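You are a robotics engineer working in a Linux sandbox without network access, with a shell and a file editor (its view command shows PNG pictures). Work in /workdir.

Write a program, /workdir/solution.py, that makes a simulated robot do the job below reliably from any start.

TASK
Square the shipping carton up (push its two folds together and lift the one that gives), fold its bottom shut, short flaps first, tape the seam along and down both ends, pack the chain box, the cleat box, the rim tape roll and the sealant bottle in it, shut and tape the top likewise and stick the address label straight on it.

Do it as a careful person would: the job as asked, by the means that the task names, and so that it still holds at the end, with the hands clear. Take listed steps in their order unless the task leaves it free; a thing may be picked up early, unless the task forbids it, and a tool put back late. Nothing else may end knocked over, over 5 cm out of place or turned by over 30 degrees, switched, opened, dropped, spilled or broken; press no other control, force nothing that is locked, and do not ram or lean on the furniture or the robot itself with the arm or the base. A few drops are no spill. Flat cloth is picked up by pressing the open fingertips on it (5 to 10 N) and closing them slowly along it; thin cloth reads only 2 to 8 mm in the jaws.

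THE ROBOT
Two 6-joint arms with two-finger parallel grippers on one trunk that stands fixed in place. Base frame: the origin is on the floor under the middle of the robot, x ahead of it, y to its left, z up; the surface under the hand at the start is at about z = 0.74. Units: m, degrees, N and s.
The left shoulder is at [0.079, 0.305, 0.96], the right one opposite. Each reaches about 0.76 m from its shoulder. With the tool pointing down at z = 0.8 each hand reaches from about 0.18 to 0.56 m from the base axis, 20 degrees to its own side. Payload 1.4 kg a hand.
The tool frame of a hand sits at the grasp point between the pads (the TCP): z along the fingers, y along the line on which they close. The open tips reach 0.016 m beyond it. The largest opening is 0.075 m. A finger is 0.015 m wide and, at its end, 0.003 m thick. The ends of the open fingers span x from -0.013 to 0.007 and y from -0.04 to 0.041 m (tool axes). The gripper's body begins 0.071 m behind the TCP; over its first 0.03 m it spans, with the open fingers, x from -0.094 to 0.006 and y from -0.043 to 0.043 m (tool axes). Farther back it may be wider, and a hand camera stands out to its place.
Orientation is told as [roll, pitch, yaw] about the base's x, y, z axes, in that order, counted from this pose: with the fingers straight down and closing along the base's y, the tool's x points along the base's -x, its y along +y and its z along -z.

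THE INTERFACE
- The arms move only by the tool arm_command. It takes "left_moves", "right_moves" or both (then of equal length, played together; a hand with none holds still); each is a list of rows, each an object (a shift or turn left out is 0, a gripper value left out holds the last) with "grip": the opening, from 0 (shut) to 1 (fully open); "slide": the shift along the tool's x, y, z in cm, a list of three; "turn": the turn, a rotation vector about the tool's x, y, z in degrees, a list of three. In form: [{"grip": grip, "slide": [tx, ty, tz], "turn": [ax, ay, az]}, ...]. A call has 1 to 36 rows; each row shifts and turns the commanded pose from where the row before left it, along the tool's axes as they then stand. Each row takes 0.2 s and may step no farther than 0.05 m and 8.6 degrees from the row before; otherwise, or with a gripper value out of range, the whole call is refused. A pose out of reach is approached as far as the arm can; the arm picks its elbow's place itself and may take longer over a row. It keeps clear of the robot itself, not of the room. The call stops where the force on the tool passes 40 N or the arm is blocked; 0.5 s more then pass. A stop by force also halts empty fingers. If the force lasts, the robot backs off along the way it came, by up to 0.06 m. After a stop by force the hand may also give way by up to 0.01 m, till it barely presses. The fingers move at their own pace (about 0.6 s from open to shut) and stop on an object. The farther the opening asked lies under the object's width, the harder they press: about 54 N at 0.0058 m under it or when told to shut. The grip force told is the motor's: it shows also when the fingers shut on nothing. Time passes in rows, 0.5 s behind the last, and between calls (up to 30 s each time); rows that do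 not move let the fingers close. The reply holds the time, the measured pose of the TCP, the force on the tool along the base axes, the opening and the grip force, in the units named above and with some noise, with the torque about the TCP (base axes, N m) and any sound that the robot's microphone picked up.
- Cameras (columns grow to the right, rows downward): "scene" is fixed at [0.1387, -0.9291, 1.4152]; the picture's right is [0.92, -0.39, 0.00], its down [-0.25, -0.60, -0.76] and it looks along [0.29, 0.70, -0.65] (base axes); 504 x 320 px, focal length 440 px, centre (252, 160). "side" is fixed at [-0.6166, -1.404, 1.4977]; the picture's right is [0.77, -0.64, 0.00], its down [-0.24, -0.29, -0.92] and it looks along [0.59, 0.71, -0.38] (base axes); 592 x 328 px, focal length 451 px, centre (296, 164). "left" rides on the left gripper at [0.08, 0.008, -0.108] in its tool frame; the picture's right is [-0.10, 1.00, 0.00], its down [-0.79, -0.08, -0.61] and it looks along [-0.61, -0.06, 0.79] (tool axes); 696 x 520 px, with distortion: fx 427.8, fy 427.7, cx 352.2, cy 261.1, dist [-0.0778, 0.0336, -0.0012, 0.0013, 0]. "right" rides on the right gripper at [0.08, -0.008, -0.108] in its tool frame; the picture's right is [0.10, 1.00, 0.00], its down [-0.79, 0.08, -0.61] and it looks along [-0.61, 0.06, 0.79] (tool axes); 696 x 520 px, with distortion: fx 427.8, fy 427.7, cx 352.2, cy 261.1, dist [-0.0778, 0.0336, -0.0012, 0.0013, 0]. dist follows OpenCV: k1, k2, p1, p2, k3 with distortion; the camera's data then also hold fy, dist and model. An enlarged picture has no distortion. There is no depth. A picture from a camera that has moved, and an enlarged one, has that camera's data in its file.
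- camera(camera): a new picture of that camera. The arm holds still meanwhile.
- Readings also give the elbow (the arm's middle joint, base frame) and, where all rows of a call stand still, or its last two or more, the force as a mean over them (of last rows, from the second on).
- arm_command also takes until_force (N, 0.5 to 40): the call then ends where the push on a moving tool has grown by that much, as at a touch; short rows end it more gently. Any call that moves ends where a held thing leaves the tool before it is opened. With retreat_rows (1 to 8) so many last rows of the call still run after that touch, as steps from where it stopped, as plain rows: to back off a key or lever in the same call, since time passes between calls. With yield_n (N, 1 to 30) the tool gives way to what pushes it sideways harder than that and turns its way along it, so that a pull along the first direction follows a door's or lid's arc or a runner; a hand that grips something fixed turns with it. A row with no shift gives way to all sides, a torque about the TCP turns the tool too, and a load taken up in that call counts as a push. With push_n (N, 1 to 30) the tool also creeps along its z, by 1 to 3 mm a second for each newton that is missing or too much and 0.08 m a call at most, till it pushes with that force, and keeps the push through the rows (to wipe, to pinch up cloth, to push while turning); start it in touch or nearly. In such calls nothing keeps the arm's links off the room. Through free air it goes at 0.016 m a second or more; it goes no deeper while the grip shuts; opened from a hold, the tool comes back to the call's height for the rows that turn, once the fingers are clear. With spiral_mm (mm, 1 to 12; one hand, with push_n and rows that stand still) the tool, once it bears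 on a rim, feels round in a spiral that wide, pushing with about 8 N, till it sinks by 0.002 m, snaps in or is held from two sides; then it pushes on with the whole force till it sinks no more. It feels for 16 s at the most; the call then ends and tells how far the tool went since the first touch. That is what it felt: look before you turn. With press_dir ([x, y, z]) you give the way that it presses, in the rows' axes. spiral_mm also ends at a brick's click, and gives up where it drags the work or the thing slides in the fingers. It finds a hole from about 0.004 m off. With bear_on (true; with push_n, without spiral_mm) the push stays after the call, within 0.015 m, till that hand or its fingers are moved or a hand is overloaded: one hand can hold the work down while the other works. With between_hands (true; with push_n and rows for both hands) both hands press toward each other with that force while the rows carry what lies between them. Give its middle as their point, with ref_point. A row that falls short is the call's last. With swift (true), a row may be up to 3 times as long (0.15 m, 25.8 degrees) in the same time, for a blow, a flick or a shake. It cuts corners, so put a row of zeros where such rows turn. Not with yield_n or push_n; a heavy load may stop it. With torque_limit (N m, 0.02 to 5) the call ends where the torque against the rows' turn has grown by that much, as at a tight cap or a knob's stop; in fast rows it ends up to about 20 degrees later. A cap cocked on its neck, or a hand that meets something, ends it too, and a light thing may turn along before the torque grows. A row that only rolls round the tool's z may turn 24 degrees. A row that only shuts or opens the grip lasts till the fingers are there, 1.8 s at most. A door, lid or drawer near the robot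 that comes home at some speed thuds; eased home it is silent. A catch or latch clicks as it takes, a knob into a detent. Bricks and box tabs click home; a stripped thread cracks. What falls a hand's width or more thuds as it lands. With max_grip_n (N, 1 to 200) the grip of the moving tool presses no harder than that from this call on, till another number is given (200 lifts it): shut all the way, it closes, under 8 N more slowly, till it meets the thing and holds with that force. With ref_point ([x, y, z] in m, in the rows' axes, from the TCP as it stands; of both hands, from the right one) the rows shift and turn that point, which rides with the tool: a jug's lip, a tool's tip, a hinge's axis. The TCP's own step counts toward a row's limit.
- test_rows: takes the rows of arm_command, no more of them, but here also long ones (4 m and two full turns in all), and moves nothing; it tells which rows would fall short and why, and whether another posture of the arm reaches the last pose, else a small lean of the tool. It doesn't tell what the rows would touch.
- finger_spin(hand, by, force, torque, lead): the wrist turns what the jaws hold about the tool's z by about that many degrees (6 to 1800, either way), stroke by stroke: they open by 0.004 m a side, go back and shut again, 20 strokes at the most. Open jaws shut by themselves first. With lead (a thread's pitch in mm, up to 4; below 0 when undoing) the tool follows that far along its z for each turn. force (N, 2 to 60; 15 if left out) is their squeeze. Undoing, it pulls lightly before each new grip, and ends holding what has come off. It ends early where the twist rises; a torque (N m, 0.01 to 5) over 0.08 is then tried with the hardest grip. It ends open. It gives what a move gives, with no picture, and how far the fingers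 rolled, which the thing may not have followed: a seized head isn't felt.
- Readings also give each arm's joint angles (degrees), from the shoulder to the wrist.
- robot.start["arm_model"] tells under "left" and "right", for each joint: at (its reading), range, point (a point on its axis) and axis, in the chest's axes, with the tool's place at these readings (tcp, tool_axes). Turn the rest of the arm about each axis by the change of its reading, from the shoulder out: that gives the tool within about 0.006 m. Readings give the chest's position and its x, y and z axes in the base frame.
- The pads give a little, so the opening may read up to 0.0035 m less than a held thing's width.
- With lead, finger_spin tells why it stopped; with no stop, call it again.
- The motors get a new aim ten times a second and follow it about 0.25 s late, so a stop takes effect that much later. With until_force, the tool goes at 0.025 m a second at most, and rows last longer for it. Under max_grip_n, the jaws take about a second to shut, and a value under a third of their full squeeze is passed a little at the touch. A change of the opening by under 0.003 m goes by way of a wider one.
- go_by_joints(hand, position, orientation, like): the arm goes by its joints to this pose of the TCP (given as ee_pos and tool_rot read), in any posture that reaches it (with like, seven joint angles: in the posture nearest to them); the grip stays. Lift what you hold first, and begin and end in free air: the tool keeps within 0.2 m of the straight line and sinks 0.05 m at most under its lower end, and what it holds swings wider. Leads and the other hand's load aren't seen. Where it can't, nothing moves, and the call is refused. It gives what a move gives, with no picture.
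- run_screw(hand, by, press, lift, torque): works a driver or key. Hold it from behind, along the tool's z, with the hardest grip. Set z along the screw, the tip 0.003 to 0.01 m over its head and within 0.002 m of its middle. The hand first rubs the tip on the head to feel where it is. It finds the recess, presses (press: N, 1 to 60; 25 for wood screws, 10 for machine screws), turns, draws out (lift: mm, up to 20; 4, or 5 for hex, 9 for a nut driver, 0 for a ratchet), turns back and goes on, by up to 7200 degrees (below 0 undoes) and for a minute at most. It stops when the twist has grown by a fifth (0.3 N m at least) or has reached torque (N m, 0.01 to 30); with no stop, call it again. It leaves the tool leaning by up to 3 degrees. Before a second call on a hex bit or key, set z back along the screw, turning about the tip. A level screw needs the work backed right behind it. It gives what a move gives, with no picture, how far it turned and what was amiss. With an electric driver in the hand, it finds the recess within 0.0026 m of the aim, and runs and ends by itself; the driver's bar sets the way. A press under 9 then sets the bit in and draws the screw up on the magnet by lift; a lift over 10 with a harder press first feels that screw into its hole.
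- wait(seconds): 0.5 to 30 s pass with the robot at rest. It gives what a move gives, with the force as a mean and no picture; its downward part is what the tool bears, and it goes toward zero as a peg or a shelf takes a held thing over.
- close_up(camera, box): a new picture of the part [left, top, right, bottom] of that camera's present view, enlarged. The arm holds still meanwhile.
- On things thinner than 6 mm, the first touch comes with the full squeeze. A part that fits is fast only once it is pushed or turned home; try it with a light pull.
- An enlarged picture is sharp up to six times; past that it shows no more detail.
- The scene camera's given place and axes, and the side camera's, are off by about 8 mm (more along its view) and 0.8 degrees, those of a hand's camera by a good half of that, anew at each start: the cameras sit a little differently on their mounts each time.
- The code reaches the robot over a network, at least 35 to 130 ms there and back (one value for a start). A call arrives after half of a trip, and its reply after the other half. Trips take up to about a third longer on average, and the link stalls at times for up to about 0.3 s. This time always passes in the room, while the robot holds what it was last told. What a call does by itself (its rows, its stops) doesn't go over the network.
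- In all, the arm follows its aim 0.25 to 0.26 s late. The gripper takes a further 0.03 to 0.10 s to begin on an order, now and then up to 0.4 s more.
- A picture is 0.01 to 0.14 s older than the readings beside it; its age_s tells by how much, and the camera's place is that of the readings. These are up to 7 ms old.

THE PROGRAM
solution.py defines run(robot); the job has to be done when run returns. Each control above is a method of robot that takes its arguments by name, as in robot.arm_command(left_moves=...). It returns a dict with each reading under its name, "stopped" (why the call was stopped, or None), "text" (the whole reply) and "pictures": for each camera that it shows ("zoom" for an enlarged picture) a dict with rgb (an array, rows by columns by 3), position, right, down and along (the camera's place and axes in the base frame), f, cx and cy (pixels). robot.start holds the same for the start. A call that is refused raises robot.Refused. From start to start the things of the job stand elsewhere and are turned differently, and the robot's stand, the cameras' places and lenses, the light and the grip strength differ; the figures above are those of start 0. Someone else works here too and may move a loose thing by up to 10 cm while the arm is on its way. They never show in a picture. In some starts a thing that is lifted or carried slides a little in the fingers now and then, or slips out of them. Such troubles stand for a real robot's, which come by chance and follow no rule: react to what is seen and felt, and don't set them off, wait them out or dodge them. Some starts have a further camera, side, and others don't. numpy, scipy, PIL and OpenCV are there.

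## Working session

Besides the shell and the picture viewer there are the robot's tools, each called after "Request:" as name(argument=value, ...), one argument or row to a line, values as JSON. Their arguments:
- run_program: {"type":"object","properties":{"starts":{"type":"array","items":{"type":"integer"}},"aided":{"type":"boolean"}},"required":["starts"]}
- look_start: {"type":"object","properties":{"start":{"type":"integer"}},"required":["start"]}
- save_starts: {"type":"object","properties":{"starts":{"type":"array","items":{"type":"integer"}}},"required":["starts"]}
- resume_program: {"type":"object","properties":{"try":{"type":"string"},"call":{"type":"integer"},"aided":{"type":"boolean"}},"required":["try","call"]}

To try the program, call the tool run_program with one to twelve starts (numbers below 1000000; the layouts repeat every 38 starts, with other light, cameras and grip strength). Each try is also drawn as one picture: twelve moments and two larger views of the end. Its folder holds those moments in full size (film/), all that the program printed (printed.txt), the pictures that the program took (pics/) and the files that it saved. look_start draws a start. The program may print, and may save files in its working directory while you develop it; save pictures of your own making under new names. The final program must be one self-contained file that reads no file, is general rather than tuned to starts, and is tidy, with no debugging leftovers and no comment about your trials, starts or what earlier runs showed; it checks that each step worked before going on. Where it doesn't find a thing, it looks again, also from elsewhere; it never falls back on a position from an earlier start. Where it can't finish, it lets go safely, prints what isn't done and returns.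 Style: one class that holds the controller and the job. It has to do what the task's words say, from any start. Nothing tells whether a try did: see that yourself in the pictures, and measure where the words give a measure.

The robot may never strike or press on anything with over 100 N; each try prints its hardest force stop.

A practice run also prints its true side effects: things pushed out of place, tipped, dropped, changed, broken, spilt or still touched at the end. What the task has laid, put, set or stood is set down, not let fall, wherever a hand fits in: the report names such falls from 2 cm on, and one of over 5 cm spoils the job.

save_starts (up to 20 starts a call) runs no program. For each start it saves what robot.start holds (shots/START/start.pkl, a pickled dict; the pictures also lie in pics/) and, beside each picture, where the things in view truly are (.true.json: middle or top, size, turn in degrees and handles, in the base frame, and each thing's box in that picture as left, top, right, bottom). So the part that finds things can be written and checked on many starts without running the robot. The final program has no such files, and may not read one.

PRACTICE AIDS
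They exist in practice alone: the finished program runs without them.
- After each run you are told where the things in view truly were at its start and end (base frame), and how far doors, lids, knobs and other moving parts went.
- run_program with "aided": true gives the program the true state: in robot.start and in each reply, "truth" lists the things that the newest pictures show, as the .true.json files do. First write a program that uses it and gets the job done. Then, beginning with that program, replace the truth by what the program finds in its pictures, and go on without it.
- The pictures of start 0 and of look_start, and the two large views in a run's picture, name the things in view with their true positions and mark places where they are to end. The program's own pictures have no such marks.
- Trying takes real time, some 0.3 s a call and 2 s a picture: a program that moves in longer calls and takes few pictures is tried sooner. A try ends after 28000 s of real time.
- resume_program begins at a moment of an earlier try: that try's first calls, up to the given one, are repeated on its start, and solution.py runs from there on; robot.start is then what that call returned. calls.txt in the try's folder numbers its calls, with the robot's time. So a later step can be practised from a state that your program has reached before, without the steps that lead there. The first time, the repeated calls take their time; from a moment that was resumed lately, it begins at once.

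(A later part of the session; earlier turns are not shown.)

```bash
cd /workdir && sed -n 1160,1590p job.py
```

```text
    def on_flap(self, hand, long, angle, force=0., away=0.004, radius=0.057):
        """Pose and force of a fingertip on the outside of this hand's long or short flap."""
        seam = self.carton[1]
        hinge, out = self.hinge(hand, long)
        along, normal = Z * cos(angle) - out * sin(angle), out * cos(angle) + Z * sin(angle)
        aside = heading(seam - 90) * 0.005 * (not long)
        return (hinge + aside + along * radius + normal * away,
                tool(seam, *blend((LONG_LEANS if long else SHORT_LEANS)[hand], angle)), -normal * force)

    def fold(self, long, hands, last):
        """Folds flaps step by step, pushing as hard as they need. A hand without a flap backs the wall across from it."""
        extra = dict.fromkeys(hands, 0)
        for angle in (0, 10, 20, 29, *np.linspace(40, last, last // 14)):
            usual = (6.5 if long else 4.7) * min(angle / 22, 1)
            for _ in range(6):
                ways = {hand: [self.on_flap(hand, long, angle, usual + extra[hand])] for hand in hands}
                for backer in set(HANDS) - set(hands):
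                    out = self.hinge(backer, long)[1]
                    ways[backer] = [self.on_flap(backer, long, 0, ways[hands[0]][0][2] @ out, radius=-0.012)]
                self.move(ways, step=0.008)
                lags = []
                for hand in hands:
                    lag, missing = self.lag(hand, self.on_flap(hand, long, angle, 1)[2])
                    extra[hand] = np.clip(extra[hand] + missing, -min(usual, 2), 7 * (angle > 0))
                    lags.append(lag)
                if max(lags) < 0.005 or angle == 0:
                    break
            else:
                raise Trouble('a flap does not give')
        self.call('wait', seconds=9)
        rest = 0.6 * last
        self.move({hand: [*(self.on_flap(hand, long, rest + (last - rest) * a, usual * a) for a in (0.75, 0.5, 0.25, 0)),
                          self.on_flap(hand, long, rest - 8, away=0.014)] for hand in hands}, step=0.012)
        for hand in hands:
            self.things['carton'][9 + FLAPS.index((hand, long))] = rest
        for backer in set(HANDS) - set(hands):
            self.go(backer, *self.on_flap(backer, long, 0, away=0.03, radius=0)[:2])

    def fold_short_flaps(self):
        self.look_at_carton()
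        self.rest('right')
        for hand in HANDS:
            self.travel(hand, *self.on_flap(hand, False, 0, away=0.022)[:2], grip=0, max_grip_n=200)
        self.check_unmoved('carton')
        self.fold(False, HANDS, 148)

    def fold_long_flaps(self):
        self.look_at_carton()
        self.rest('right')
        for hand, backer in (HANDS, HANDS[::-1]):
            self.travel(hand, *self.on_flap(hand, True, 0, away=0.022)[:2], grip=0)
            self.travel(backer, *self.on_flap(backer, True, 0, away=0.022, radius=-0.012)[:2], grip=0)
            self.fold(True, [hand], 88)

    # ---- the goods ----

    @staticmethod
    def hold(name, pose, yaw, lean, offset=0., sideways=0):
        """Pose of the fingertips that hold one of the goods by its top."""
        half, _, depth = GOODS[name]
        depth += 0.01 * (abs(sin(sideways)) - max(sin(lean), 0))
        return np.r_[pose[:2], TABLE + 2 * half[2] - depth] + heading(yaw) * offset, tool(yaw, lean, sideways, 0)

    @staticmethod
    def yaws(name, pose):
        """The ways that the hand may be turned to take one of the goods."""
        half = GOODS[name][0]
        return range(0, 360, 15) if half[0] == half[1] else pose[3] + np.array([0, 180])

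    def grasps(self, hand, name, pose, styles, boxes):
        """The best way for a hand to take one of the goods at a pose: its worth, its style, the jaws' opening and the hand's pose."""
        options = []
        for play in (0.018, 0.01):
            opening = 2 * GOODS[name][0][1] + play
            body = hand_balls(opening)
            for style, yaw in itertools.product(styles, self.yaws(name, pose)):
                at, axes = self.hold(name, pose, yaw, *style)
                room = self.fit(hand, [(at, axes), (at + Z * 0.05, axes)], body, boxes)
                if room > -50:
                    room = min(room, 1000 * self.clutter_gap(self.balls(hand, self.solve(hand, at, axes)[0], body)) + 3)
                options.append((min(room, 6) + 200 * (play - 0.018) - abs(style[2]) / 10 - abs(style[0]) / 40, style, opening, (at, axes)))
        return max(options, key=lambda option: option[0])

    def packing_grasp(self, name, pose, boxes):
        return self.grasps('right', name, pose, [(PACKING[name][2], PACKING[name][4], 0)], boxes)

    def any_grasps(self, name):
        """The hands that can take one of the goods, each with its grasps, the best first."""
        boxes = self.obstacles(name)
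        ways = [(hand, *self.grasps(hand, name, self.things[name], [(lean, 0, sideways) for sideways in (0, -15, 15, -30, 30)], boxes))
                for hand in HANDS for lean in (0, -15, 15, -30)]
        return sorted(ways, key=lambda way: -way[1])

    def carry(self, hand, name, opening, take, put, over, fall):
        """Takes one of the goods at one pose and sets it down at another, coming in from over it."""
        half, weight, _ = GOODS[name]
        self.rest(HANDS[hand == 'left'])
        self.travel(hand, take[0] + Z * 0.05, take[1], grip=opening / 0.075)
        take = self.glance(name, hand)(*take)
        self.go(hand, take[0] + Z * 0.022, take[1], step=0.012)
        self.settle(hand)
        self.shift(hand, -Z * 0.022, step=0.008)
        self.grip(hand, 0, max_grip_n=25)
        if abs(self.opening(hand) - 2 * half[1] + 0.001) > 0.008:
            raise Trouble(f'the {name} is not in the jaws as it should be')
        balls = goods_balls(name, self.things[name])
        self.cargo[hand] = np.c_[TIP + (balls[:, :3] - take[0]) @ take[1], balls[:, 3]]
        self.load[hand] = weight, self.cargo[hand][:, :3].mean(0)
        pose = self.things.pop(name)
        try:
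            self.go(hand, take[0] + Z * 0.06, step=0.015)
            self.travel(hand, put[0] + Z * over, put[1])
            self.settle(hand)
            self.shift(hand, -Z * (over - fall - 0.015), step=0.012)
            self.settle(hand)
            self.shift(hand, -Z * 0.015, step=0.006)
        finally:
            point, axes = self.pose(hand)
            self.things[name] = np.r_[(point + axes @ (self.load[hand][1] - TIP))[:2], pose[2],
                                      pose[3] + azimuth(axes[:, 1]) - azimuth(take[1][:, 1]), pose[4:]]
            self.load[hand], self.cargo[hand] = (0, NONE), np.zeros((0, 4))
        self.move({hand: [self.goal[hand]]}, grip={hand: (self.opening(hand) + 0.009) / 0.075})
        self.go(hand, put[0] + Z * over, step=0.012)
        self.rest(hand)

    def set_aside(self, name, zones, worth):
        """Moves one of the goods to the free place outside the zones that is worth most."""
        boxes, height, places = self.obstacles(name), GOODS[name][0][2], []
        others = [part[1:] for part in boxes]
        for x, y, yaw in block(np.arange(self.front + 0.035, 0.6, 0.02), np.arange(-0.4, 0.5, 0.02), [0] if name in ROUND else range(0, 180, 30)):
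            pose = np.array([x, y, TABLE + height, yaw, 0, 0])
            balls = goods_balls(name, pose)
            room = min(box_gaps(balls, others).min(), self.clutter_gap(balls))
            if room > 0.012 and balls[:, 0].min() > self.front + 0.005 and (not zones or box_gaps(balls, stack(zones)).min() > 0.008):
                places.append((200 * min(room, 0.04) + worth(pose), pose))
        ways = self.any_grasps(name)
        for hand, ease, (lean, _, _), opening, take in ways:
            best = -np.inf, None
            for merit, pose in sorted(places, key=lambda place: -place[0]):
                if merit + 4 > best[0] and ease > min(0, ways[0][1] - 2):
                    room, _, _, put = self.grasps(hand, name, pose, [(lean, 0, 0)], boxes)
                    if room > 0 and not zones:
                        room = min(room, self.packing_grasp(name, pose, boxes)[0])
                    if room > 0:
                        best = max(best, (merit + room, put), key=lambda option: option[0])
            if best[1]:
                return self.carry(hand, name, opening, take, best[1], 0.06, 0.001)
        raise Trouble(f'there is no free place for the {name}')

    def clear(self):
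        """Moves the goods that lie where the carton is to be worked on."""
        def zones(name):
            reach = 0.03 + 2 * GOODS[name][0][2] + abs(by) / 2
            return [(SPOT, turn(Z, SEAM), np.array([0.185, 0.15, 0.3])),
                    (flat[:3] + heading(flat[3]) * (GABLE + by) / 2, axes_of(flat), np.array([0.18 + reach, 0.135, 0.3]))]

        flat = self.things['flat carton']
        by = self.best_shift(flat)
        for _ in range(2 * len(GOODS)):
            names = [name for name in GOODS if box_gaps(goods_balls(name, self.things[name]), stack(zones(name))).min() < 0]
            if not names:
                return
            name = max(names, key=lambda name: self.any_grasps(name)[0][1])
            start = self.look_for(name)
            self.set_aside(name, zones(name), lambda pose: 30 * min(np.linalg.norm(pose[:2] - HANDOVER[:2]), 0.12)
                           - 10 * np.linalg.norm(pose[:2] - start[:2]))
            self.look_for(name)
        raise Trouble('the table cannot be cleared')

    def pack(self, name):
        along, across, lean, camera, offset = PACKING[name]
        self.look_at_carton()
        for _ in range(3):
            worth, _, opening, take = self.packing_grasp(name, self.look_for(name), self.obstacles(name))
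            if worth > -1:
                break
            self.set_aside(name, [], lambda pose: -10 * np.linalg.norm(pose[:2] - HANDOVER[:2]))
        else:
            raise Trouble(f'the right hand cannot get at the {name}')
        top, seam = self.carton
        place = top + heading(seam) * along + heading(seam - 90) * across - heading(seam + camera) * offset
        at, axes = self.hold(name, place, seam + camera, lean, offset)
        self.carry('right', name, opening, take, (at + Z * 0.008, axes), 0.185, 0.004 if name == 'sealant bottle' else 0.028)
        del self.things[name]

    # ---- the tape gun ----

    def gun_grasp(self, pose):
        """The hand's pose on the handle of the lying gun; the jaws turn the gun by what the wrist falls short of."""
        for extra in (0, 4, 8, 12, 16, 20, 24):
            at, axes = pose[:3] + turn(Z, pose[3]) @ GUN_GRASP, turn(Z, pose[3] + extra) @ GUN_HOLD
            if self.margin('right', [(at, axes), (at - axes[:, 2] * 0.08, axes)]) > 6:
                break
        return at, axes

    def take_gun(self):
        lying = self.look_for('tape gun')
        if self.gun_home is None:
            self.gun_home = lying
        self.work_with('right', NONE)
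        at, axes = self.gun_grasp(np.r_[lying[:2], TABLE + 0.029, lying[3:]])
        self.travel('right', at - axes[:, 2] * 0.08, axes, grip=1)
        at, axes = self.glance('tape gun', 'right')(at, axes)
        self.go('right', at - axes[:, 2] * 0.03, axes, step=0.015)
        self.settle('right')
        self.shift('right', axes[:, 2] * 0.03, step=0.01)
        self.grip('right', 0, max_grip_n=200)
        if abs(self.opening('right') - 0.021) > 0.006:
            raise Trouble('the tape gun is not in the jaws as it should be')
        del self.things['tape gun']
        self.load['right'] = 4.5, (X * 0.02 - GUN_GRASP) @ GUN_HOLD
        self.cargo['right'] = np.c_[(GUN_BALLS[:, :3] - GUN_GRASP) @ GUN_HOLD, GUN_BALLS[:, 3]]
        self.work_with('right', (ROLLER - GUN_GRASP) @ GUN_HOLD)
        self.go('right', self.goal['right'][0] + Z * 0.1, step=0.015)

    def gun_at(self, along, up, tilt, force=NONE):
        """Pose of the roller over the seam, from the middle of the carton's top; the handle leads by tilt."""
        top, seam = self.carton
        way = heading(seam)
        x, y = -Z * cos(tilt) - way * sin(tilt), Z * sin(tilt) - way * cos(tilt)
        return top + Z * up + way * along, np.column_stack([x, y, cross(x, y)]) @ GUN_HOLD, force

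    def put_gun_back(self):
        self.work_with('right', NONE)
        at, axes = self.gun_grasp(np.r_[self.gun_home[:2], TABLE + 0.029, self.gun_home[3:]])
        self.travel('right', at + Z * 0.07, axes)
        self.go('right', at + Z * 0.015, step=0.01)
        self.go('right', at, step=0.005)
        self.load['right'], self.cargo['right'] = (0, NONE), np.zeros((0, 4))
        self.things['tape gun'] = self.gun_home
        self.go('right', at)
        self.grip('right', 1)
        self.shift('right', -axes[:, 2] * 0.08)
        self.work_with('right', TIP)

    def hold_down(self):
        """Presses both long flaps shut with the open fingers of the left hand, near the far end of the seam."""
        top, seam = self.carton
        at, axes = top + Z * 0.0015 + heading(seam) * 0.065, tool(seam, -40, 0, 0)
        self.travel('left', at + Z * 0.075, axes, grip=0.7)
        self.move({'left': [(at + Z * up, axes, -Z * force) for up, force in ((0.035, 0), (0.02, 5), (0.01, 9), (0, 14))]}, step=0.005)
        if self.pose('left')[0][2] > at[2] + 0.012:
            raise Trouble('the long flaps do not lie flat')
        self.things['carton'][11:] = 90

    def brace(self):
        """Holds the shut carton down with a fingertip of the left hand, beside the seam."""
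        top, seam = self.carton
        at, axes = top + Z * 0.006 + heading(seam - 90) * 0.056, tool(seam, -37, -37, 0)
        self.travel('left', at + Z * 0.025, axes, grip=0)
        self.move({'left': [(at, axes), (at, axes, -Z * 14)]}, step=0.006)

    def lift_off(self, hand):
        at, axes = self.pose(hand)
        self.move({hand: [(at, axes), (at + Z * 0.035, axes)]}, step=0.01)

    def tape(self):
        """Tapes the seam from half way up the near end to half way down the far end, while the left hand holds the carton."""
        def roll(along, up, tilt, forward=0, down=0):
            """Leads the roller on, and learns from where it gets to where the carton's face is and how the arm strays."""
            at, axes, force = self.gun_at(along, up, tilt, way * forward - Z * down)
            self.go('right', at + offset, axes, force, step=0.004)
            miss = self.pose('right')[0] - at - offset
            if np.linalg.norm(miss) > 0.025:
                raise Trouble('the tape gun is caught')
            if bool(forward) != bool(down):
                offset[:] += unit(force) * np.clip(miss @ unit(force), -0.008, 0.008) - aside * 0.6 * ((miss + offset) @ aside)
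            if 'snap' in self.heard and tilt > 0 and up > -0.05:
                raise Trouble('the tape has torn')

        gaping = min(self.look_at_carton()[11:]) < 80
        way, aside, offset = heading(self.carton[1]), heading(self.carton[1] - 90), np.zeros(3)
        end, over = LONG + BOARD / 2 + ROLLER_RADIUS, BOARD / 2 + ROLLER_RADIUS
        self.take_gun()
        (self.hold_down if gaping else self.brace)()
        self.travel('right', *self.gun_at(-end - 0.025, -0.05, 15)[:2])
        self.heard = ''
        for stage in ((-end - 0.003, -0.05, 15), (-end, -0.05, 15, 5), (-end, -0.045, 15, 5), (-end, -0.003, 15, 5), (-end, over, 15, 2, 0.1),
                      (-0.1, over, 15, 1, 6), (-0.09, over, 15, 0, 7), (-0.065, over, 15, 0, 7), (-0.03, over, 15, 0, 7)):
            roll(*stage)
        if 'rip' not in self.heard:
            raise Trouble('the tape has not stuck')
        if gaping:
            self.lift_off('left')
            self.brace()
        for stage in ((0, over, 22, 0, 7), (0.035, over, 30, 0, 7), (0.07, over, 41, 0, 7), (0.1, over, 50, 0, 7), (0.112, over - 0.002, 50, 0.5, 3),
                      (end + 0.008, 0.004, 50)):
            roll(*stage)
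        self.settle('right')
        for stage in ((end + 0.006, -0.006, 50), (end, -0.006, 50, -5), (end, -0.015, 50, -5), (end, -0.035, 50, -5), (end, -0.055, 50, -5)):
            roll(*stage)
        for tilt in (35, 27, 20):
            if 'snap' not in self.heard:
                roll(end, -0.055, tilt, -4)
        self.go('right', *self.gun_at(end + 0.04, -0.04, 25), step=0.008)
        self.lift_off('left')
        self.rest('left')
        self.put_gun_back()
        self.check_tape()

    def check_tape(self):
        """Makes sure that the tape, which is redder than the board beside it, shows along the seam and on both ends."""
        self.things['carton'][11:] = 90
        top, seam = self.carton
        strip = np.array([[along, 0, 0.002] for along in np.linspace(-0.085, 0.085, 12)]
                         + [[side * (LONG + 0.002), 0, -down] for side in (-1, 1) for down in (0.015, 0.028)])
        normals = np.array([Z] * 12 + [-X, -X, X, X]) @ turn(Z, seam).T
        points, views = top + strip @ turn(Z, seam).T, []
        for hand, leg in (('right', slice(12, 14)), ('left', slice(14, 16))):
            views += self.peer(hand, np.vstack([points[:12:5], *[points[leg] + normals[leg] * 0.004] * 5]), views)
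        views += self.overviews(solids('carton', self.things['carton'])[0])
        self.find('carton', views, [self.things['carton']], 0.03, 6)
        top, seam = self.carton
        points, redder, seen = top + strip @ turn(Z, seam).T, 0, 0
        for view in views:
            place = self.camera_place(view)
            spots = pixels(view, place, points[:, None] + np.outer((0, -0.052, 0.052), heading(seam - 90)))
            rays = place[0] - points
            facing = ((rays * normals).sum(1) > 0.25 * np.linalg.norm(rays, axis=1)) & (sample(view.free, spots) > 250).all(1)
            red = sample(cv2.blur(view.tint[0].astype(np.float32), (3, 3)), spots)
            redder, seen = redder + facing * (red[:, 0] - red[:, 1:].mean(1)), seen + facing
        if (redder < 0.06 * seen).any():
            raise Trouble('the tape does not cover the seam and both ends')

    # ---- the label ----

    def label(self):
        """Peels the label off by its loose end, lays it along the seam on one flap and presses it on."""
        def pinch(way, pitch, side):
            return frame(way * cos(pitch) - Z * sin(pitch), cross(way, Z) * side)

        def ways(pitch, side):
            peel, lay = pinch(ahead, pitch, side), pinch(-way, pitch, side)
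            return ([(fed[:3] - ahead * back + Z * up, peel) for back, up in PEELING],
                    [(place + way * along + Z * up, lay) for along, up in LAYING])

        self.look_at_carton()
        fed = self.look_for('address label', swing=60)
        top, seam = self.carton
        ahead, way = heading(fed[3] + 90), heading(seam)
        place = top + Z * 0.0015 + heading(seam - 90) * 0.037
        body, boxes = self.body('left', 0.03), self.obstacles('address label', 'carton')
        peel, lay = max((ways(pitch, side) for pitch in (35, 42, 28, 49) for side in (1, -1)),
                        key=lambda poses: min(self.fit('left', sum(poses, []), body, boxes), 4))
        self.travel('left', *peel[0], grip=0.4)
        shifted = self.glance('address label', 'left')
        peel = [shifted(*pose) for pose in peel]
        self.go('left', *peel[1], step=0.008)
        self.settle('left')
        self.shift('left', peel[2][0] - peel[1][0], step=0.005)
        self.grip('left', 0, max_grip_n=200)
        self.move({'left': peel[3:]}, step=0.005)
        self.cargo['left'] = np.array([[*(TIP + Z * 0.03), 0.045], [*(TIP + Z * 0.06), 0.045]])
        self.travel('left', *lay[0])
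        self.cargo['left'] = np.zeros((0, 4))
        self.settle('left')
        self.move({'left': [(*pose, self.goal['left'][2]) for pose in lay[1:]]}, step=0.004)
        dabbing = tool(seam, 25, 18, 150)
        self.travel('right', place - way * 0.005 + Z * 0.03, dabbing, grip=0, max_grip_n=200)
        self.move({'right': [(place - way * 0.005 + Z * 0.003, dabbing), (place - way * 0.005, dabbing, -Z * 5)]}, step=0.005)
        self.grip('left', 0.12)
        self.shift('left', way * 0.025 + Z * 0.008, step=0.004)
        self.shift('left', way * 0.04 + Z * 0.04, step=0.01)
        self.rest('left')
        for along, across in block((0, 0.042, -0.042), (-0.022, 0.022), [0])[:, :2]:
            at = place + way * along + heading(seam - 90) * across
            self.move({'right': [(self.goal['right'][0] + Z * 0.015, dabbing), (at + Z * 0.015, dabbing), (at, dabbing),
                                 (at, dabbing, -Z * 6)]}, step=0.006)
            self.call('wait', seconds=0.5)
        self.go('right', at + Z * 0.04, step=0.01)
        stuck = self.look_for('loose label', [np.r_[place, seam + 90, 0, 0]], 30)
        if abs(wrap(stuck[3] - seam - 90, 180)) > 8:
            raise Trouble('the label is askew')

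    # ---- the job ----

    def let_go(self):
        """Eases off, puts down what the hands hold and takes them away."""
        for hand in HANDS:
            point, axes, force = self.goal[hand]
            self.go(hand, point, axes, step=0.01)
        if self.load['right'][0] > 4 and self.opening('right') > 0.01:
            self.rest('left')
            self.put_gun_back()
        for hand in HANDS:
            self.load[hand], self.cargo[hand] = (0, NONE), np.zeros((0, 4))
            self.work_with(hand, TIP)
            if self.reading[hand + '_grasp_force'] > 3 and self.opening(hand) > 0.001:
                self.grip(hand, min(self.opening(hand) / 0.075 + 0.2, 1))
            self.shift(hand, -self.goal[hand][1][:, 2] * 0.04, step=0.01)
        for hand in HANDS:
            self.rest(hand)

    def steps(self):
        return [('look over the table', self.survey), ('make room', self.clear), ('square the carton up', self.square),
                ('stand it on its head', self.stand_up), ('fold the short bottom flaps', self.fold_short_flaps),
                ('fold the long bottom flaps', self.fold_long_flaps), ('tape the bottom', self.tape),
                ('lay the carton down', self.lay_down), ('stand it on its bottom', self.stand_up),
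                *((f'pack the {name}', functools.partial(self.pack, name)) for name in GOODS),
                ('fold the short top flaps', self.fold_short_flaps), ('fold the long top flaps', self.fold_long_flaps),
                ('tape the top', self.tape), ('stick the label on', self.label)]

    def attempt(self, title, step):
        """Tries a step a few times; tells whether it is done."""
        for self.failures in range(4):
            try:
                step()
                return True
            except Trouble as trouble:
                print(f'Trying to {title}: {trouble}')
            with contextlib.suppress(Trouble):
                self.let_go()
        return False

    def run(self):
        steps = self.steps()
        while steps and self.attempt(*steps[0]):
            steps.pop(0)
        for hand in HANDS:
            with contextlib.suppress(Trouble):
                self.rest(hand)
        print('Not done: ' + ', '.join(title for title, _ in steps) if steps else 'The carton is packed, taped and labelled.')


def run(robot):
    Packer(robot).run()
```

```bash
cd /workdir && cat dev.py && cat tmp/dry.py && cat tmp/tp.py && cat L.sh ed.py py s.sh && nproc && free -g
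```

```text
"""practice wrapper: logging, truth, resume"""
import os; os.environ['OMP_NUM_THREADS']=os.environ['OPENBLAS_NUM_THREADS']='1'
import sys,time,pickle,traceback,copy; sys.path.insert(0,'/workdir')
from job import *
import job
cv2.setNumThreads(1)
np.set_printoptions(precision=3,suppress=True,linewidth=200)
_log=open('log.txt','w')
def log(*a): _log.write(' '.join(str(x) for x in a)+'\n'); _log.flush()
job.print=log
def loads(path):
    out=[]
    with open(path,'rb') as f:
        while True:
            try: out.append(pickle.load(f))
            except EOFError: return out
def dump(name,x):
    with open(name,'ab') as f: pickle.dump(x,f)
mm=lambda v:np.round(np.asarray(v)*1000).astype(int).tolist()
class Dev(Packer):
    loud=(); first=0; last=99; tries=4
    def __init__(s,robot,resume=None,**kw):
        s.truth={}; s.now={}; s.n=0; s.index=0; s.step=''
        super().__init__(robot)
        if resume:
            name,s.first=resume; f=s.first; s.__dict__.update(pickle.load(open(f'/workdir/runs/{name}/state{f}.pkl','rb'))); s.first=f
            log('resumed',s.t,robot.start.get('t'))
        s.t0=time.time(); s.__dict__.update(kw); s.take(robot.start); pickle.dump(robot.start,open('start.pkl','wb'))
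    def take(s,r):
        if 'truth' in r:
            s.now={t['name'].replace('shipping carton ',''):t for t in r['truth']}; s.truth.update(s.now)
    def call(s,control,**kw):
        r=super().call(control,**kw); s.n+=1; s.take(r)
        if control=='go_by_joints': log('   resync',kw['hand'],r.get('stopped'))
        return r
    def steps(s): s.index=s.first; return super().steps()[s.first:s.last+1]
    def attempt(s,title,step):
        s.t=s.reading['t']; s.step=title
        pickle.dump({k:v for k,v in s.__dict__.items() if k not in('robot','reading','now','loud','last','tries','fits')},open(f'state{s.index}.pkl','wb'))
        log('== %d %s [call %d, t %.0f, real %.0f, cpu %.0f]'%(s.index,title,s.n,s.t,time.time()-s.t0,time.process_time())); count=[0]
        def wrapped():
            count[0]+=1
            if count[0]>s.tries: raise SystemExit
            try: step()
            except Trouble as e: log('   !! TROUBLE',[f'{f.name}:{f.lineno}' for f in traceback.extract_tb(e.__traceback__) if 'job.py' in f.filename]); s.report('at',HANDS); s.angles(); raise
        ok=super().attempt(title,wrapped); s.angles(); s.index+=1
        if s.index>s.last: s.t=s.reading['t']; pickle.dump({k:v for k,v in s.__dict__.items() if k not in('robot','reading','now','loud','last','tries','fits')},open(f'state{s.index}.pkl','wb')); log('== end call',s.n)
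        return ok
    def let_go(s):
        try: super().let_go()
        except Trouble as e: log('   !! LET_GO',e,[f'{f.name}:{f.lineno}' for f in traceback.extract_tb(e.__traceback__) if 'job.py' in f.filename]); raise
    def run(s):
        try: super().run()
        except SystemExit: log('gave up')
        except Exception: log(traceback.format_exc())
        log('finished t %.0f real %.0f cpu %.0f'%(s.reading['t'],time.time()-s.t0,time.process_time()))
    def report(s,tag,hands):
        t='   [%d] %s'%(s.n,tag)
        for h in hands:
            p,R=s.pose(h); g=s.goal[h]
            t+=' |%s %s e%s a%.0f F%s w%.0f'%(h[0],mm(p),mm(p-g[0]),np.linalg.norm(turn_between(R,g[1])),np.round(s.felt(h)).astype(int).tolist(),s.opening(h)*1000)
        for l in s.reading.get('text','').split('\n'):
            if l and not l.startswith(('t:','left_','right_','chest','left joints','right joints','stops so far','stopped in')): t+=' // '+l[:90]
        w=s.now.get('right wall'); log(t.replace(', ',' '),'W%.0f'%w['now'] if w and 'open_up' in tag else '')
    def move(s,ways,*a,**kw):
        super().move(ways,*a,**kw); f=sys._getframe(1); names=[]
        while f.f_code.co_name in('go','shift','travel','move','settle','roll','rest','push','<listcomp>'): names.append(f.f_code.co_name); f=f.f_back
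        if f.f_code.co_name=='tape' and 'tape' in s.loud: return s.gun()
        if f.f_code.co_name in s.loud and 'rest' not in names: s.report(f.f_code.co_name+':%d'%f.f_lineno,ways); s.extra(f.f_code.co_name)
    def extra(s,fn):
        if fn in('fold','stand_up','lay_down'): s.angles()
        if fn=='tape' and s.load['right'][0]>4: s.gun()
    def angles(s):
        t=' '.join('%s=%.0f'%(k[0]+k.split()[1][0].upper(),v['now']) for k,v in sorted(s.now.items(),key=lambda a:a[0].split()[1:]+a[0].split()[:1]) if 'now' in v and k.split()[0] in('left','right','front','back'))
        c=s.now.get('shipping carton'); log('       ',t,c and (mm(c['centre']),c['yaw'],c['tilt']))
    def view_of(s,camera,picture):
        v=super().view_of(camera,picture); v.n=s.n
        if s.n: dump('views.pkl',(s.n,camera,{k:x for k,x in picture.items() if k!='rgb'},{k:x for k,x in s.reading.items() if k not in('pictures','truth')}))
        return v
    def refine(s,*a,**k):
        r=super().refine(*a,**k); s.fits=getattr(s,'fits',[])[-11:]+[r]
        f=sys._getframe(1).f_code.co_name
        if f in('glance','check_unmoved','check'):
            s.note(a[0],a[3],[a[1]],()); s.show(f,r,len(a[3]))
        return r
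    offset=NONE
    def versus(s,name,pose):
        t=s.truth.get({'tape gun':'red tape gun','flat carton':'shipping carton','carton':'shipping carton','loose label':'address label'}.get(name,name))
        if not t: return ''
        if name=='carton':
            A=axes_of(pose); d=min((pose[:3]+A@(k*SHORT*(Y*cos(pose[7])+X*sin(pose[7]))+Z*(pose[6]+WALL/2)+Y*pose[8]/2)-t['centre'] for k in(1,-1)),key=np.linalg.norm)
        else: d=pose[:3]-t['centre']
        return 'err %s %.1f'%(mm(d-s.offset),0 if name in ROUND else wrap(pose[3]-t['yaw'],180))+(' tilt %s'%t['tilt'] if t.get('tilt') and name!='carton' else '')
    def note(s,name,views,guesses,a):
        dump('finds.pkl',dict(n=s.n,name=name,views=[(v.n,v.camera) for v in views],guesses=guesses,args=a,things=copy.deepcopy(s.things),errors=dict(s.errors),mount=s.mount,fixtures=s.fixtures,truth=s.truth))
    def show(s,tag,f,n):
        pose=f.pose
        log(('   [%d] %s %s %dv %.2f/%d u%.1f %s %.0f %s %s'%(s.n,tag,f.name,n,f.share,f.visible,1000*f.unsure,mm(pose[:3]),pose[3],np.round(pose[7:]*np.r_[1,1000,1,1,1,1]).astype(int).tolist() if f.name=='carton' else '',s.versus(f.name,pose))).replace(', ',' '))
    def find(s,name,views,guesses,*a):
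        s.fits=[]; s.note(name,views,guesses,a); ok=super().find(name,views,guesses,*a)
        s.show('found' if ok else 'MISSED',max(s.fits,key=lambda f:f.share-(f.unsure>.003)),len(views)); s.fits=[]
        return ok
    def calibrate(s,*a):
        f=super().calibrate(*a); s.show('calib',f,len(a[1])); return f
    def recalibrate(s,*a):
        super().recalibrate(*a)
        if 'shipping carton' in s.truth: s.offset=(s.things['flat carton'][:3]-s.truth['shipping carton']['centre'])*[1,1,0]
        log('   recalib',mm(s.offset),*[np.round(s.errors[h][[0,1,2,3,4,5,12,13,14]],1).tolist() for h in HANDS]); log('   ',*[k.split()[-2 if 'box' in k else -1]+s.versus(k,p)[3:].replace(', ',' ') for k,p in s.things.items()])
    def map_table(s,v):
        super().map_table(v); log('   front %.3f'%s.front); cv2.imwrite('bare.png',np.clip(s.bare[::-1,::-1]*4000,0,255).astype(np.uint8))
    def carry(s,hand,name,opening,take,put,*a):
        log('   carry',hand,name,mm(take[0]),'->',mm(put[0]),'open',mm(opening)); super().carry(hand,name,opening,take,put,*a)
    def true_roller(s):
        g=s.now.get('red tape gun')
        if not g: return None
        c=np.array(g['centre']); h=np.array(g['handles'][0]); G0=s.pose('right')[1]@GUN_HOLD.T
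        gz=G0[:,2]; v=h-c; v=unit(v-gz*(v@gz)); gx=turn(gz,-np.degrees(np.arctan2(.017,.09)))@-v
        return c+np.column_stack([gx,cross(gz,gx),gz])@ROLLER+s.offset
    def gun(s):
        r=s.true_roller(); top,seam=s.carton; f=lambda p:mm([(p-top)@heading(seam),(p-top)@heading(seam-90),p[2]-top[2]]); F=s.felt('right')
        log(('   [%d] roller goal %s read %s true %s F %s %s'%(s.n,f(s.goal['right'][0]),f(s.pose('right')[0]),None if r is None else f(r),np.round([F@heading(seam),F@heading(seam-90),F[2]]).astype(int).tolist(),''.join(l[6:] for l in s.reading['text'].split('\n') if 'heard' in l))).replace(', ',' '))
    def check_tape(s):
        def tracer(f,ev,arg):
            if f.f_code.co_name!='check_tape' or 'job.py' not in f.f_code.co_filename: return None
            if ev=='return' and 'seen' in f.f_locals: L=f.f_locals; log('   tape',np.round(100*L['redder']/np.maximum(L['seen'],1)).astype(int),L['seen'])
            return tracer
        sys.settrace(tracer)
        try: super().check_tape()
        finally: sys.settrace(None)
    def hold_down(s):
        s.picture('right'); super().hold_down()
from off import *
import job,traceback
SC=pickle.load(open('tmp/scene.pkl','rb'))
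def shift_of(st):
    g=SC[st]['gun']; d=np.round((g[:2]-[.505,-.58])/.05)*.05
    return np.r_[{16:(0,0),24:(-.05,-.05)}.get(st,d),0]
class Dry(Packer):
    def __init__(s,st):
        S=pickle.load(open(f'shots/{st}/start.pkl','rb')); s.st=st
        super().__init__(SimpleNamespace(start=S,Refused=ValueError)); s.reading=dict(S); s.notes={}; s.title=''; s.carries=[]; s.rows=0; s.wid=None
        s.lenses={c:s.view_of(c,S['pictures'][c]) for c in HANDS}
    def call(s,control,**kw):
        s.heard+='rip'
        for h in HANDS:
            p,R=s.goal[h][:2]; s.reading[h+'_ee_pos']=p-R@s.point[h]; s.reading[h+'_tool_rot']=Rotation.from_matrix(R@DOWN).as_euler('xyz',degrees=True)
            for r in kw.get(h+'_moves',[]):
                if 'grip' in r: s.reading[h+'_grip_width']=max(r['grip']*.075,s.wid or 0); assert 0<=r['grip']<=1,r
        s.rows+=max(len(kw.get(h+'_moves',[])) for h in HANDS)+2.5
        s.reading['stopped']=None; s.reading['text']=''; return s.reading
    def grip(s,h,o,**kw):
        f=sys._getframe(1); s.wid={'carry':lambda:2*f.f_locals['half'][1],'take_gun':lambda:.021}.get(f.f_code.co_name,lambda:0)()
        super().grip(h,o,**kw); s.wid=None
    def note(s,k,v,lim):
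        if v<lim and v<s.notes.get((s.title,k),99): s.notes[s.title,k]=v
    def aim(s,h,p,R,F):
        q,m=s.solve(h,p,R); s.note(h[0]+"J%d"%(1+np.minimum(q-LOW,HIGH-q).argmin()),m,2)
        L,b=s.levers(h,q); s.note(h[0]+'trail',-np.abs(np.degrees((L@F+b)/STIFFNESS)).max(),-13.5)
        balls=s.balls(h,q,s.body(h))
        for k,pose in s.things.items():
            if 'carton' in k or k==s.target: continue
            s.note(h[0]+'-'+k.split()[-1 if 'tape' in k else 0],box_gaps(balls,stack(bounds(k,pose))).min()*1000,2)
        return super().aim(h,p,R,F)
    target=None
    def picture(s,h): return SimpleNamespace(camera=h,joints=s.joints(h))
    def overviews(s,p): return []
    def find(s,name,views,guesses,*a):
        s.things[name]=guesses[0].copy(); s.target=name
        if name=='carton':
            for k,pose in s.things.items():
                if k!='carton':
                    cs=solids('carton',guesses[0])[0]; cs=np.vstack([cs,(cs[:,None]+cs[None]).reshape(-1,3)/2])
                    s.note('carton-'+k,box_gaps(np.insert(cs,3,0,axis=1),stack(bounds(k,pose))).min()*1000,12)
        return True
    def check_unmoved(s,n): pass
    def check_tape(s): pass
    def glance(s,n,h): return lambda p,R:(p,R)
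    def nudge(s,f,by): s.carries.append('nudge%+.2f'%by); super().nudge(f,by)
    def joints(s,h): return inverse(h,*s.read_pose(h))[0]
    def put_gun_back(s): s.target='tape gun'; super().put_gun_back()
    def carry(s,h,name,o,take,put,over,fall):
        s.target=name; s.carries.append(h[0]+name[:2]+('' if over>.1 else '(%.2f,%.2f)'%tuple(put[0][:2]))); super().carry(h,name,o,take,put,over,fall)
    def survey(s):
        T=things(s.st); d=shift_of(s.st); c=T['shipping carton']
        s.things={'flat carton':np.r_[c['centre'][:2],TABLE,c['yaw'],0,0,2],'card':np.r_[d+[.6825,-.24,TABLE],0,-60,0],'tape gun':SC[s.st]['gun']}
        for k in (*GOODS,'address label'): s.things[k]=np.r_[T[k]['centre'],T[k]['yaw'],0,0]
        s.fixtures+=bounds('card',s.things['card']+np.r_[Y*.72,NONE]); s.front=.25+d[0]
        cells=block(np.arange(0,1,CELL),np.arange(-.8,.8,CELL),[TABLE]).reshape(200,-1,3)-d
        bad=((abs(cells[...,0]-.5)<.055)&(abs(cells[...,1]-.345)<.065))|((cells[...,1]>.43)&(cells[...,0]>.42))
        s.bare=cv2.distanceTransform((~bad).astype(np.uint8),cv2.DIST_L2,5)*CELL
        f=s.things['flat carton']; u,v=heading(f[3]),heading(f[3]+90); gaps=[]
        for th in (90,135):
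            pts=np.array([f[:3]-u*.105+v*b+(u*cos(th)+Z*sin(th))*a for a in np.linspace(0,.15,16) for b in np.linspace(-.128,.128,15)])
            gaps.append(box_gaps(np.insert(pts,3,0,axis=1),stack(bounds('address label',s.things['address label']))).min()*1000)
    last=99
    def steps(s): return super().steps()[:s.last+1]
    def attempt(s,title,step):
        s.title=''.join(w[0] for w in title.split()) if len(title)>16 else title
        try: step(); return True
        except Trouble as e: s.notes[s.title,str(e)+str([f.lineno for f in traceback.extract_tb(e.__traceback__)[1:]])]=0; return False
if __name__=='__main__':
    job.print=lambda *a:None; Dry.last=int(sys.argv.pop(1))
    for st in map(int,sys.argv[1:]):
        t=time.time(); D=Dry(st); D.run()
        print(st,'%.0fs cpu %.0fs sim'%(time.time()-t,D.rows*.2),' '.join(D.carries),'|','; '.join('%s:%s %.0f'%(*k,v) for k,v in D.notes.items()),flush=True)
"""tp.py run:call ... : crops of the carton in the views of the first find after that call"""
from off import *
ims=[]
for a in sys.argv[1:]:
    run,n=a.split(':'); R=Rec(run); f=[f for f in R.finds if f['name'] in('carton','loose label') and f['n']>=int(n) and len(f['views'])>=3][0]; f=R.pick(f['name'],f['n'])
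    pose=f['things']['carton'].copy(); pose[9:]=90
    row=[crop(R.P,v,'carton',pose,330,pad=1.05,lines=False) for v in f['v'][:4]]; row=[r if r is not None else np.zeros((330,330,3),np.uint8) for r in row]
    ims+=row+[row[0]*0]*(4-len(row))
sheet(ims,4)
#!/bin/bash
# L.sh run-number [start] [grep pattern] [width]
cd /workdir; for d in runs/$1_start${2:-*}; do echo "## $d"; grep -E "${3:-.}" $d/log.txt | cut -c1-${4:-170}; done
"""edit helper: from ed import *; rep(a,b); save()"""
s=open('/workdir/job.py').read()
def rep(a,b,count=1):
    global s
    assert s.count(a)>=1,'missing: '+a
    assert count==0 or s.count(a)==count,'%d times: %s'%(s.count(a),a)
    s=s.replace(a,b)
def between(a,b):
    i=s.index(a); return s[i:s.index(b,i)]
def swap(a,b,new): rep(between(a,b),new)
def save(): compile(s,'job.py','exec'); open('/workdir/job.py','w').write(s)
#!/bin/bash
rm -f /workdir/tmp/m.png
cd /workdir; OMP_NUM_THREADS=1 OPENBLAS_NUM_THREADS=1 PYTHONPATH=$PYTHONPATH:/workdir python3 "$@"
#!/bin/bash
# montage of the last N pictures of the last run: s.sh N cols scale [dir]
cd /workdir; d=${4:-$(ls -d runs/* | tail -1)}; python3 mont.py tmp/m.png ${2:-2} ${3:-0.7} $(ls $d/pics/*.png | tail -${1:-4})
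2
               total        used        free      shared  buff/cache   available
Mem:               3           0           3           0           0           3
Swap:              0           0           0
```

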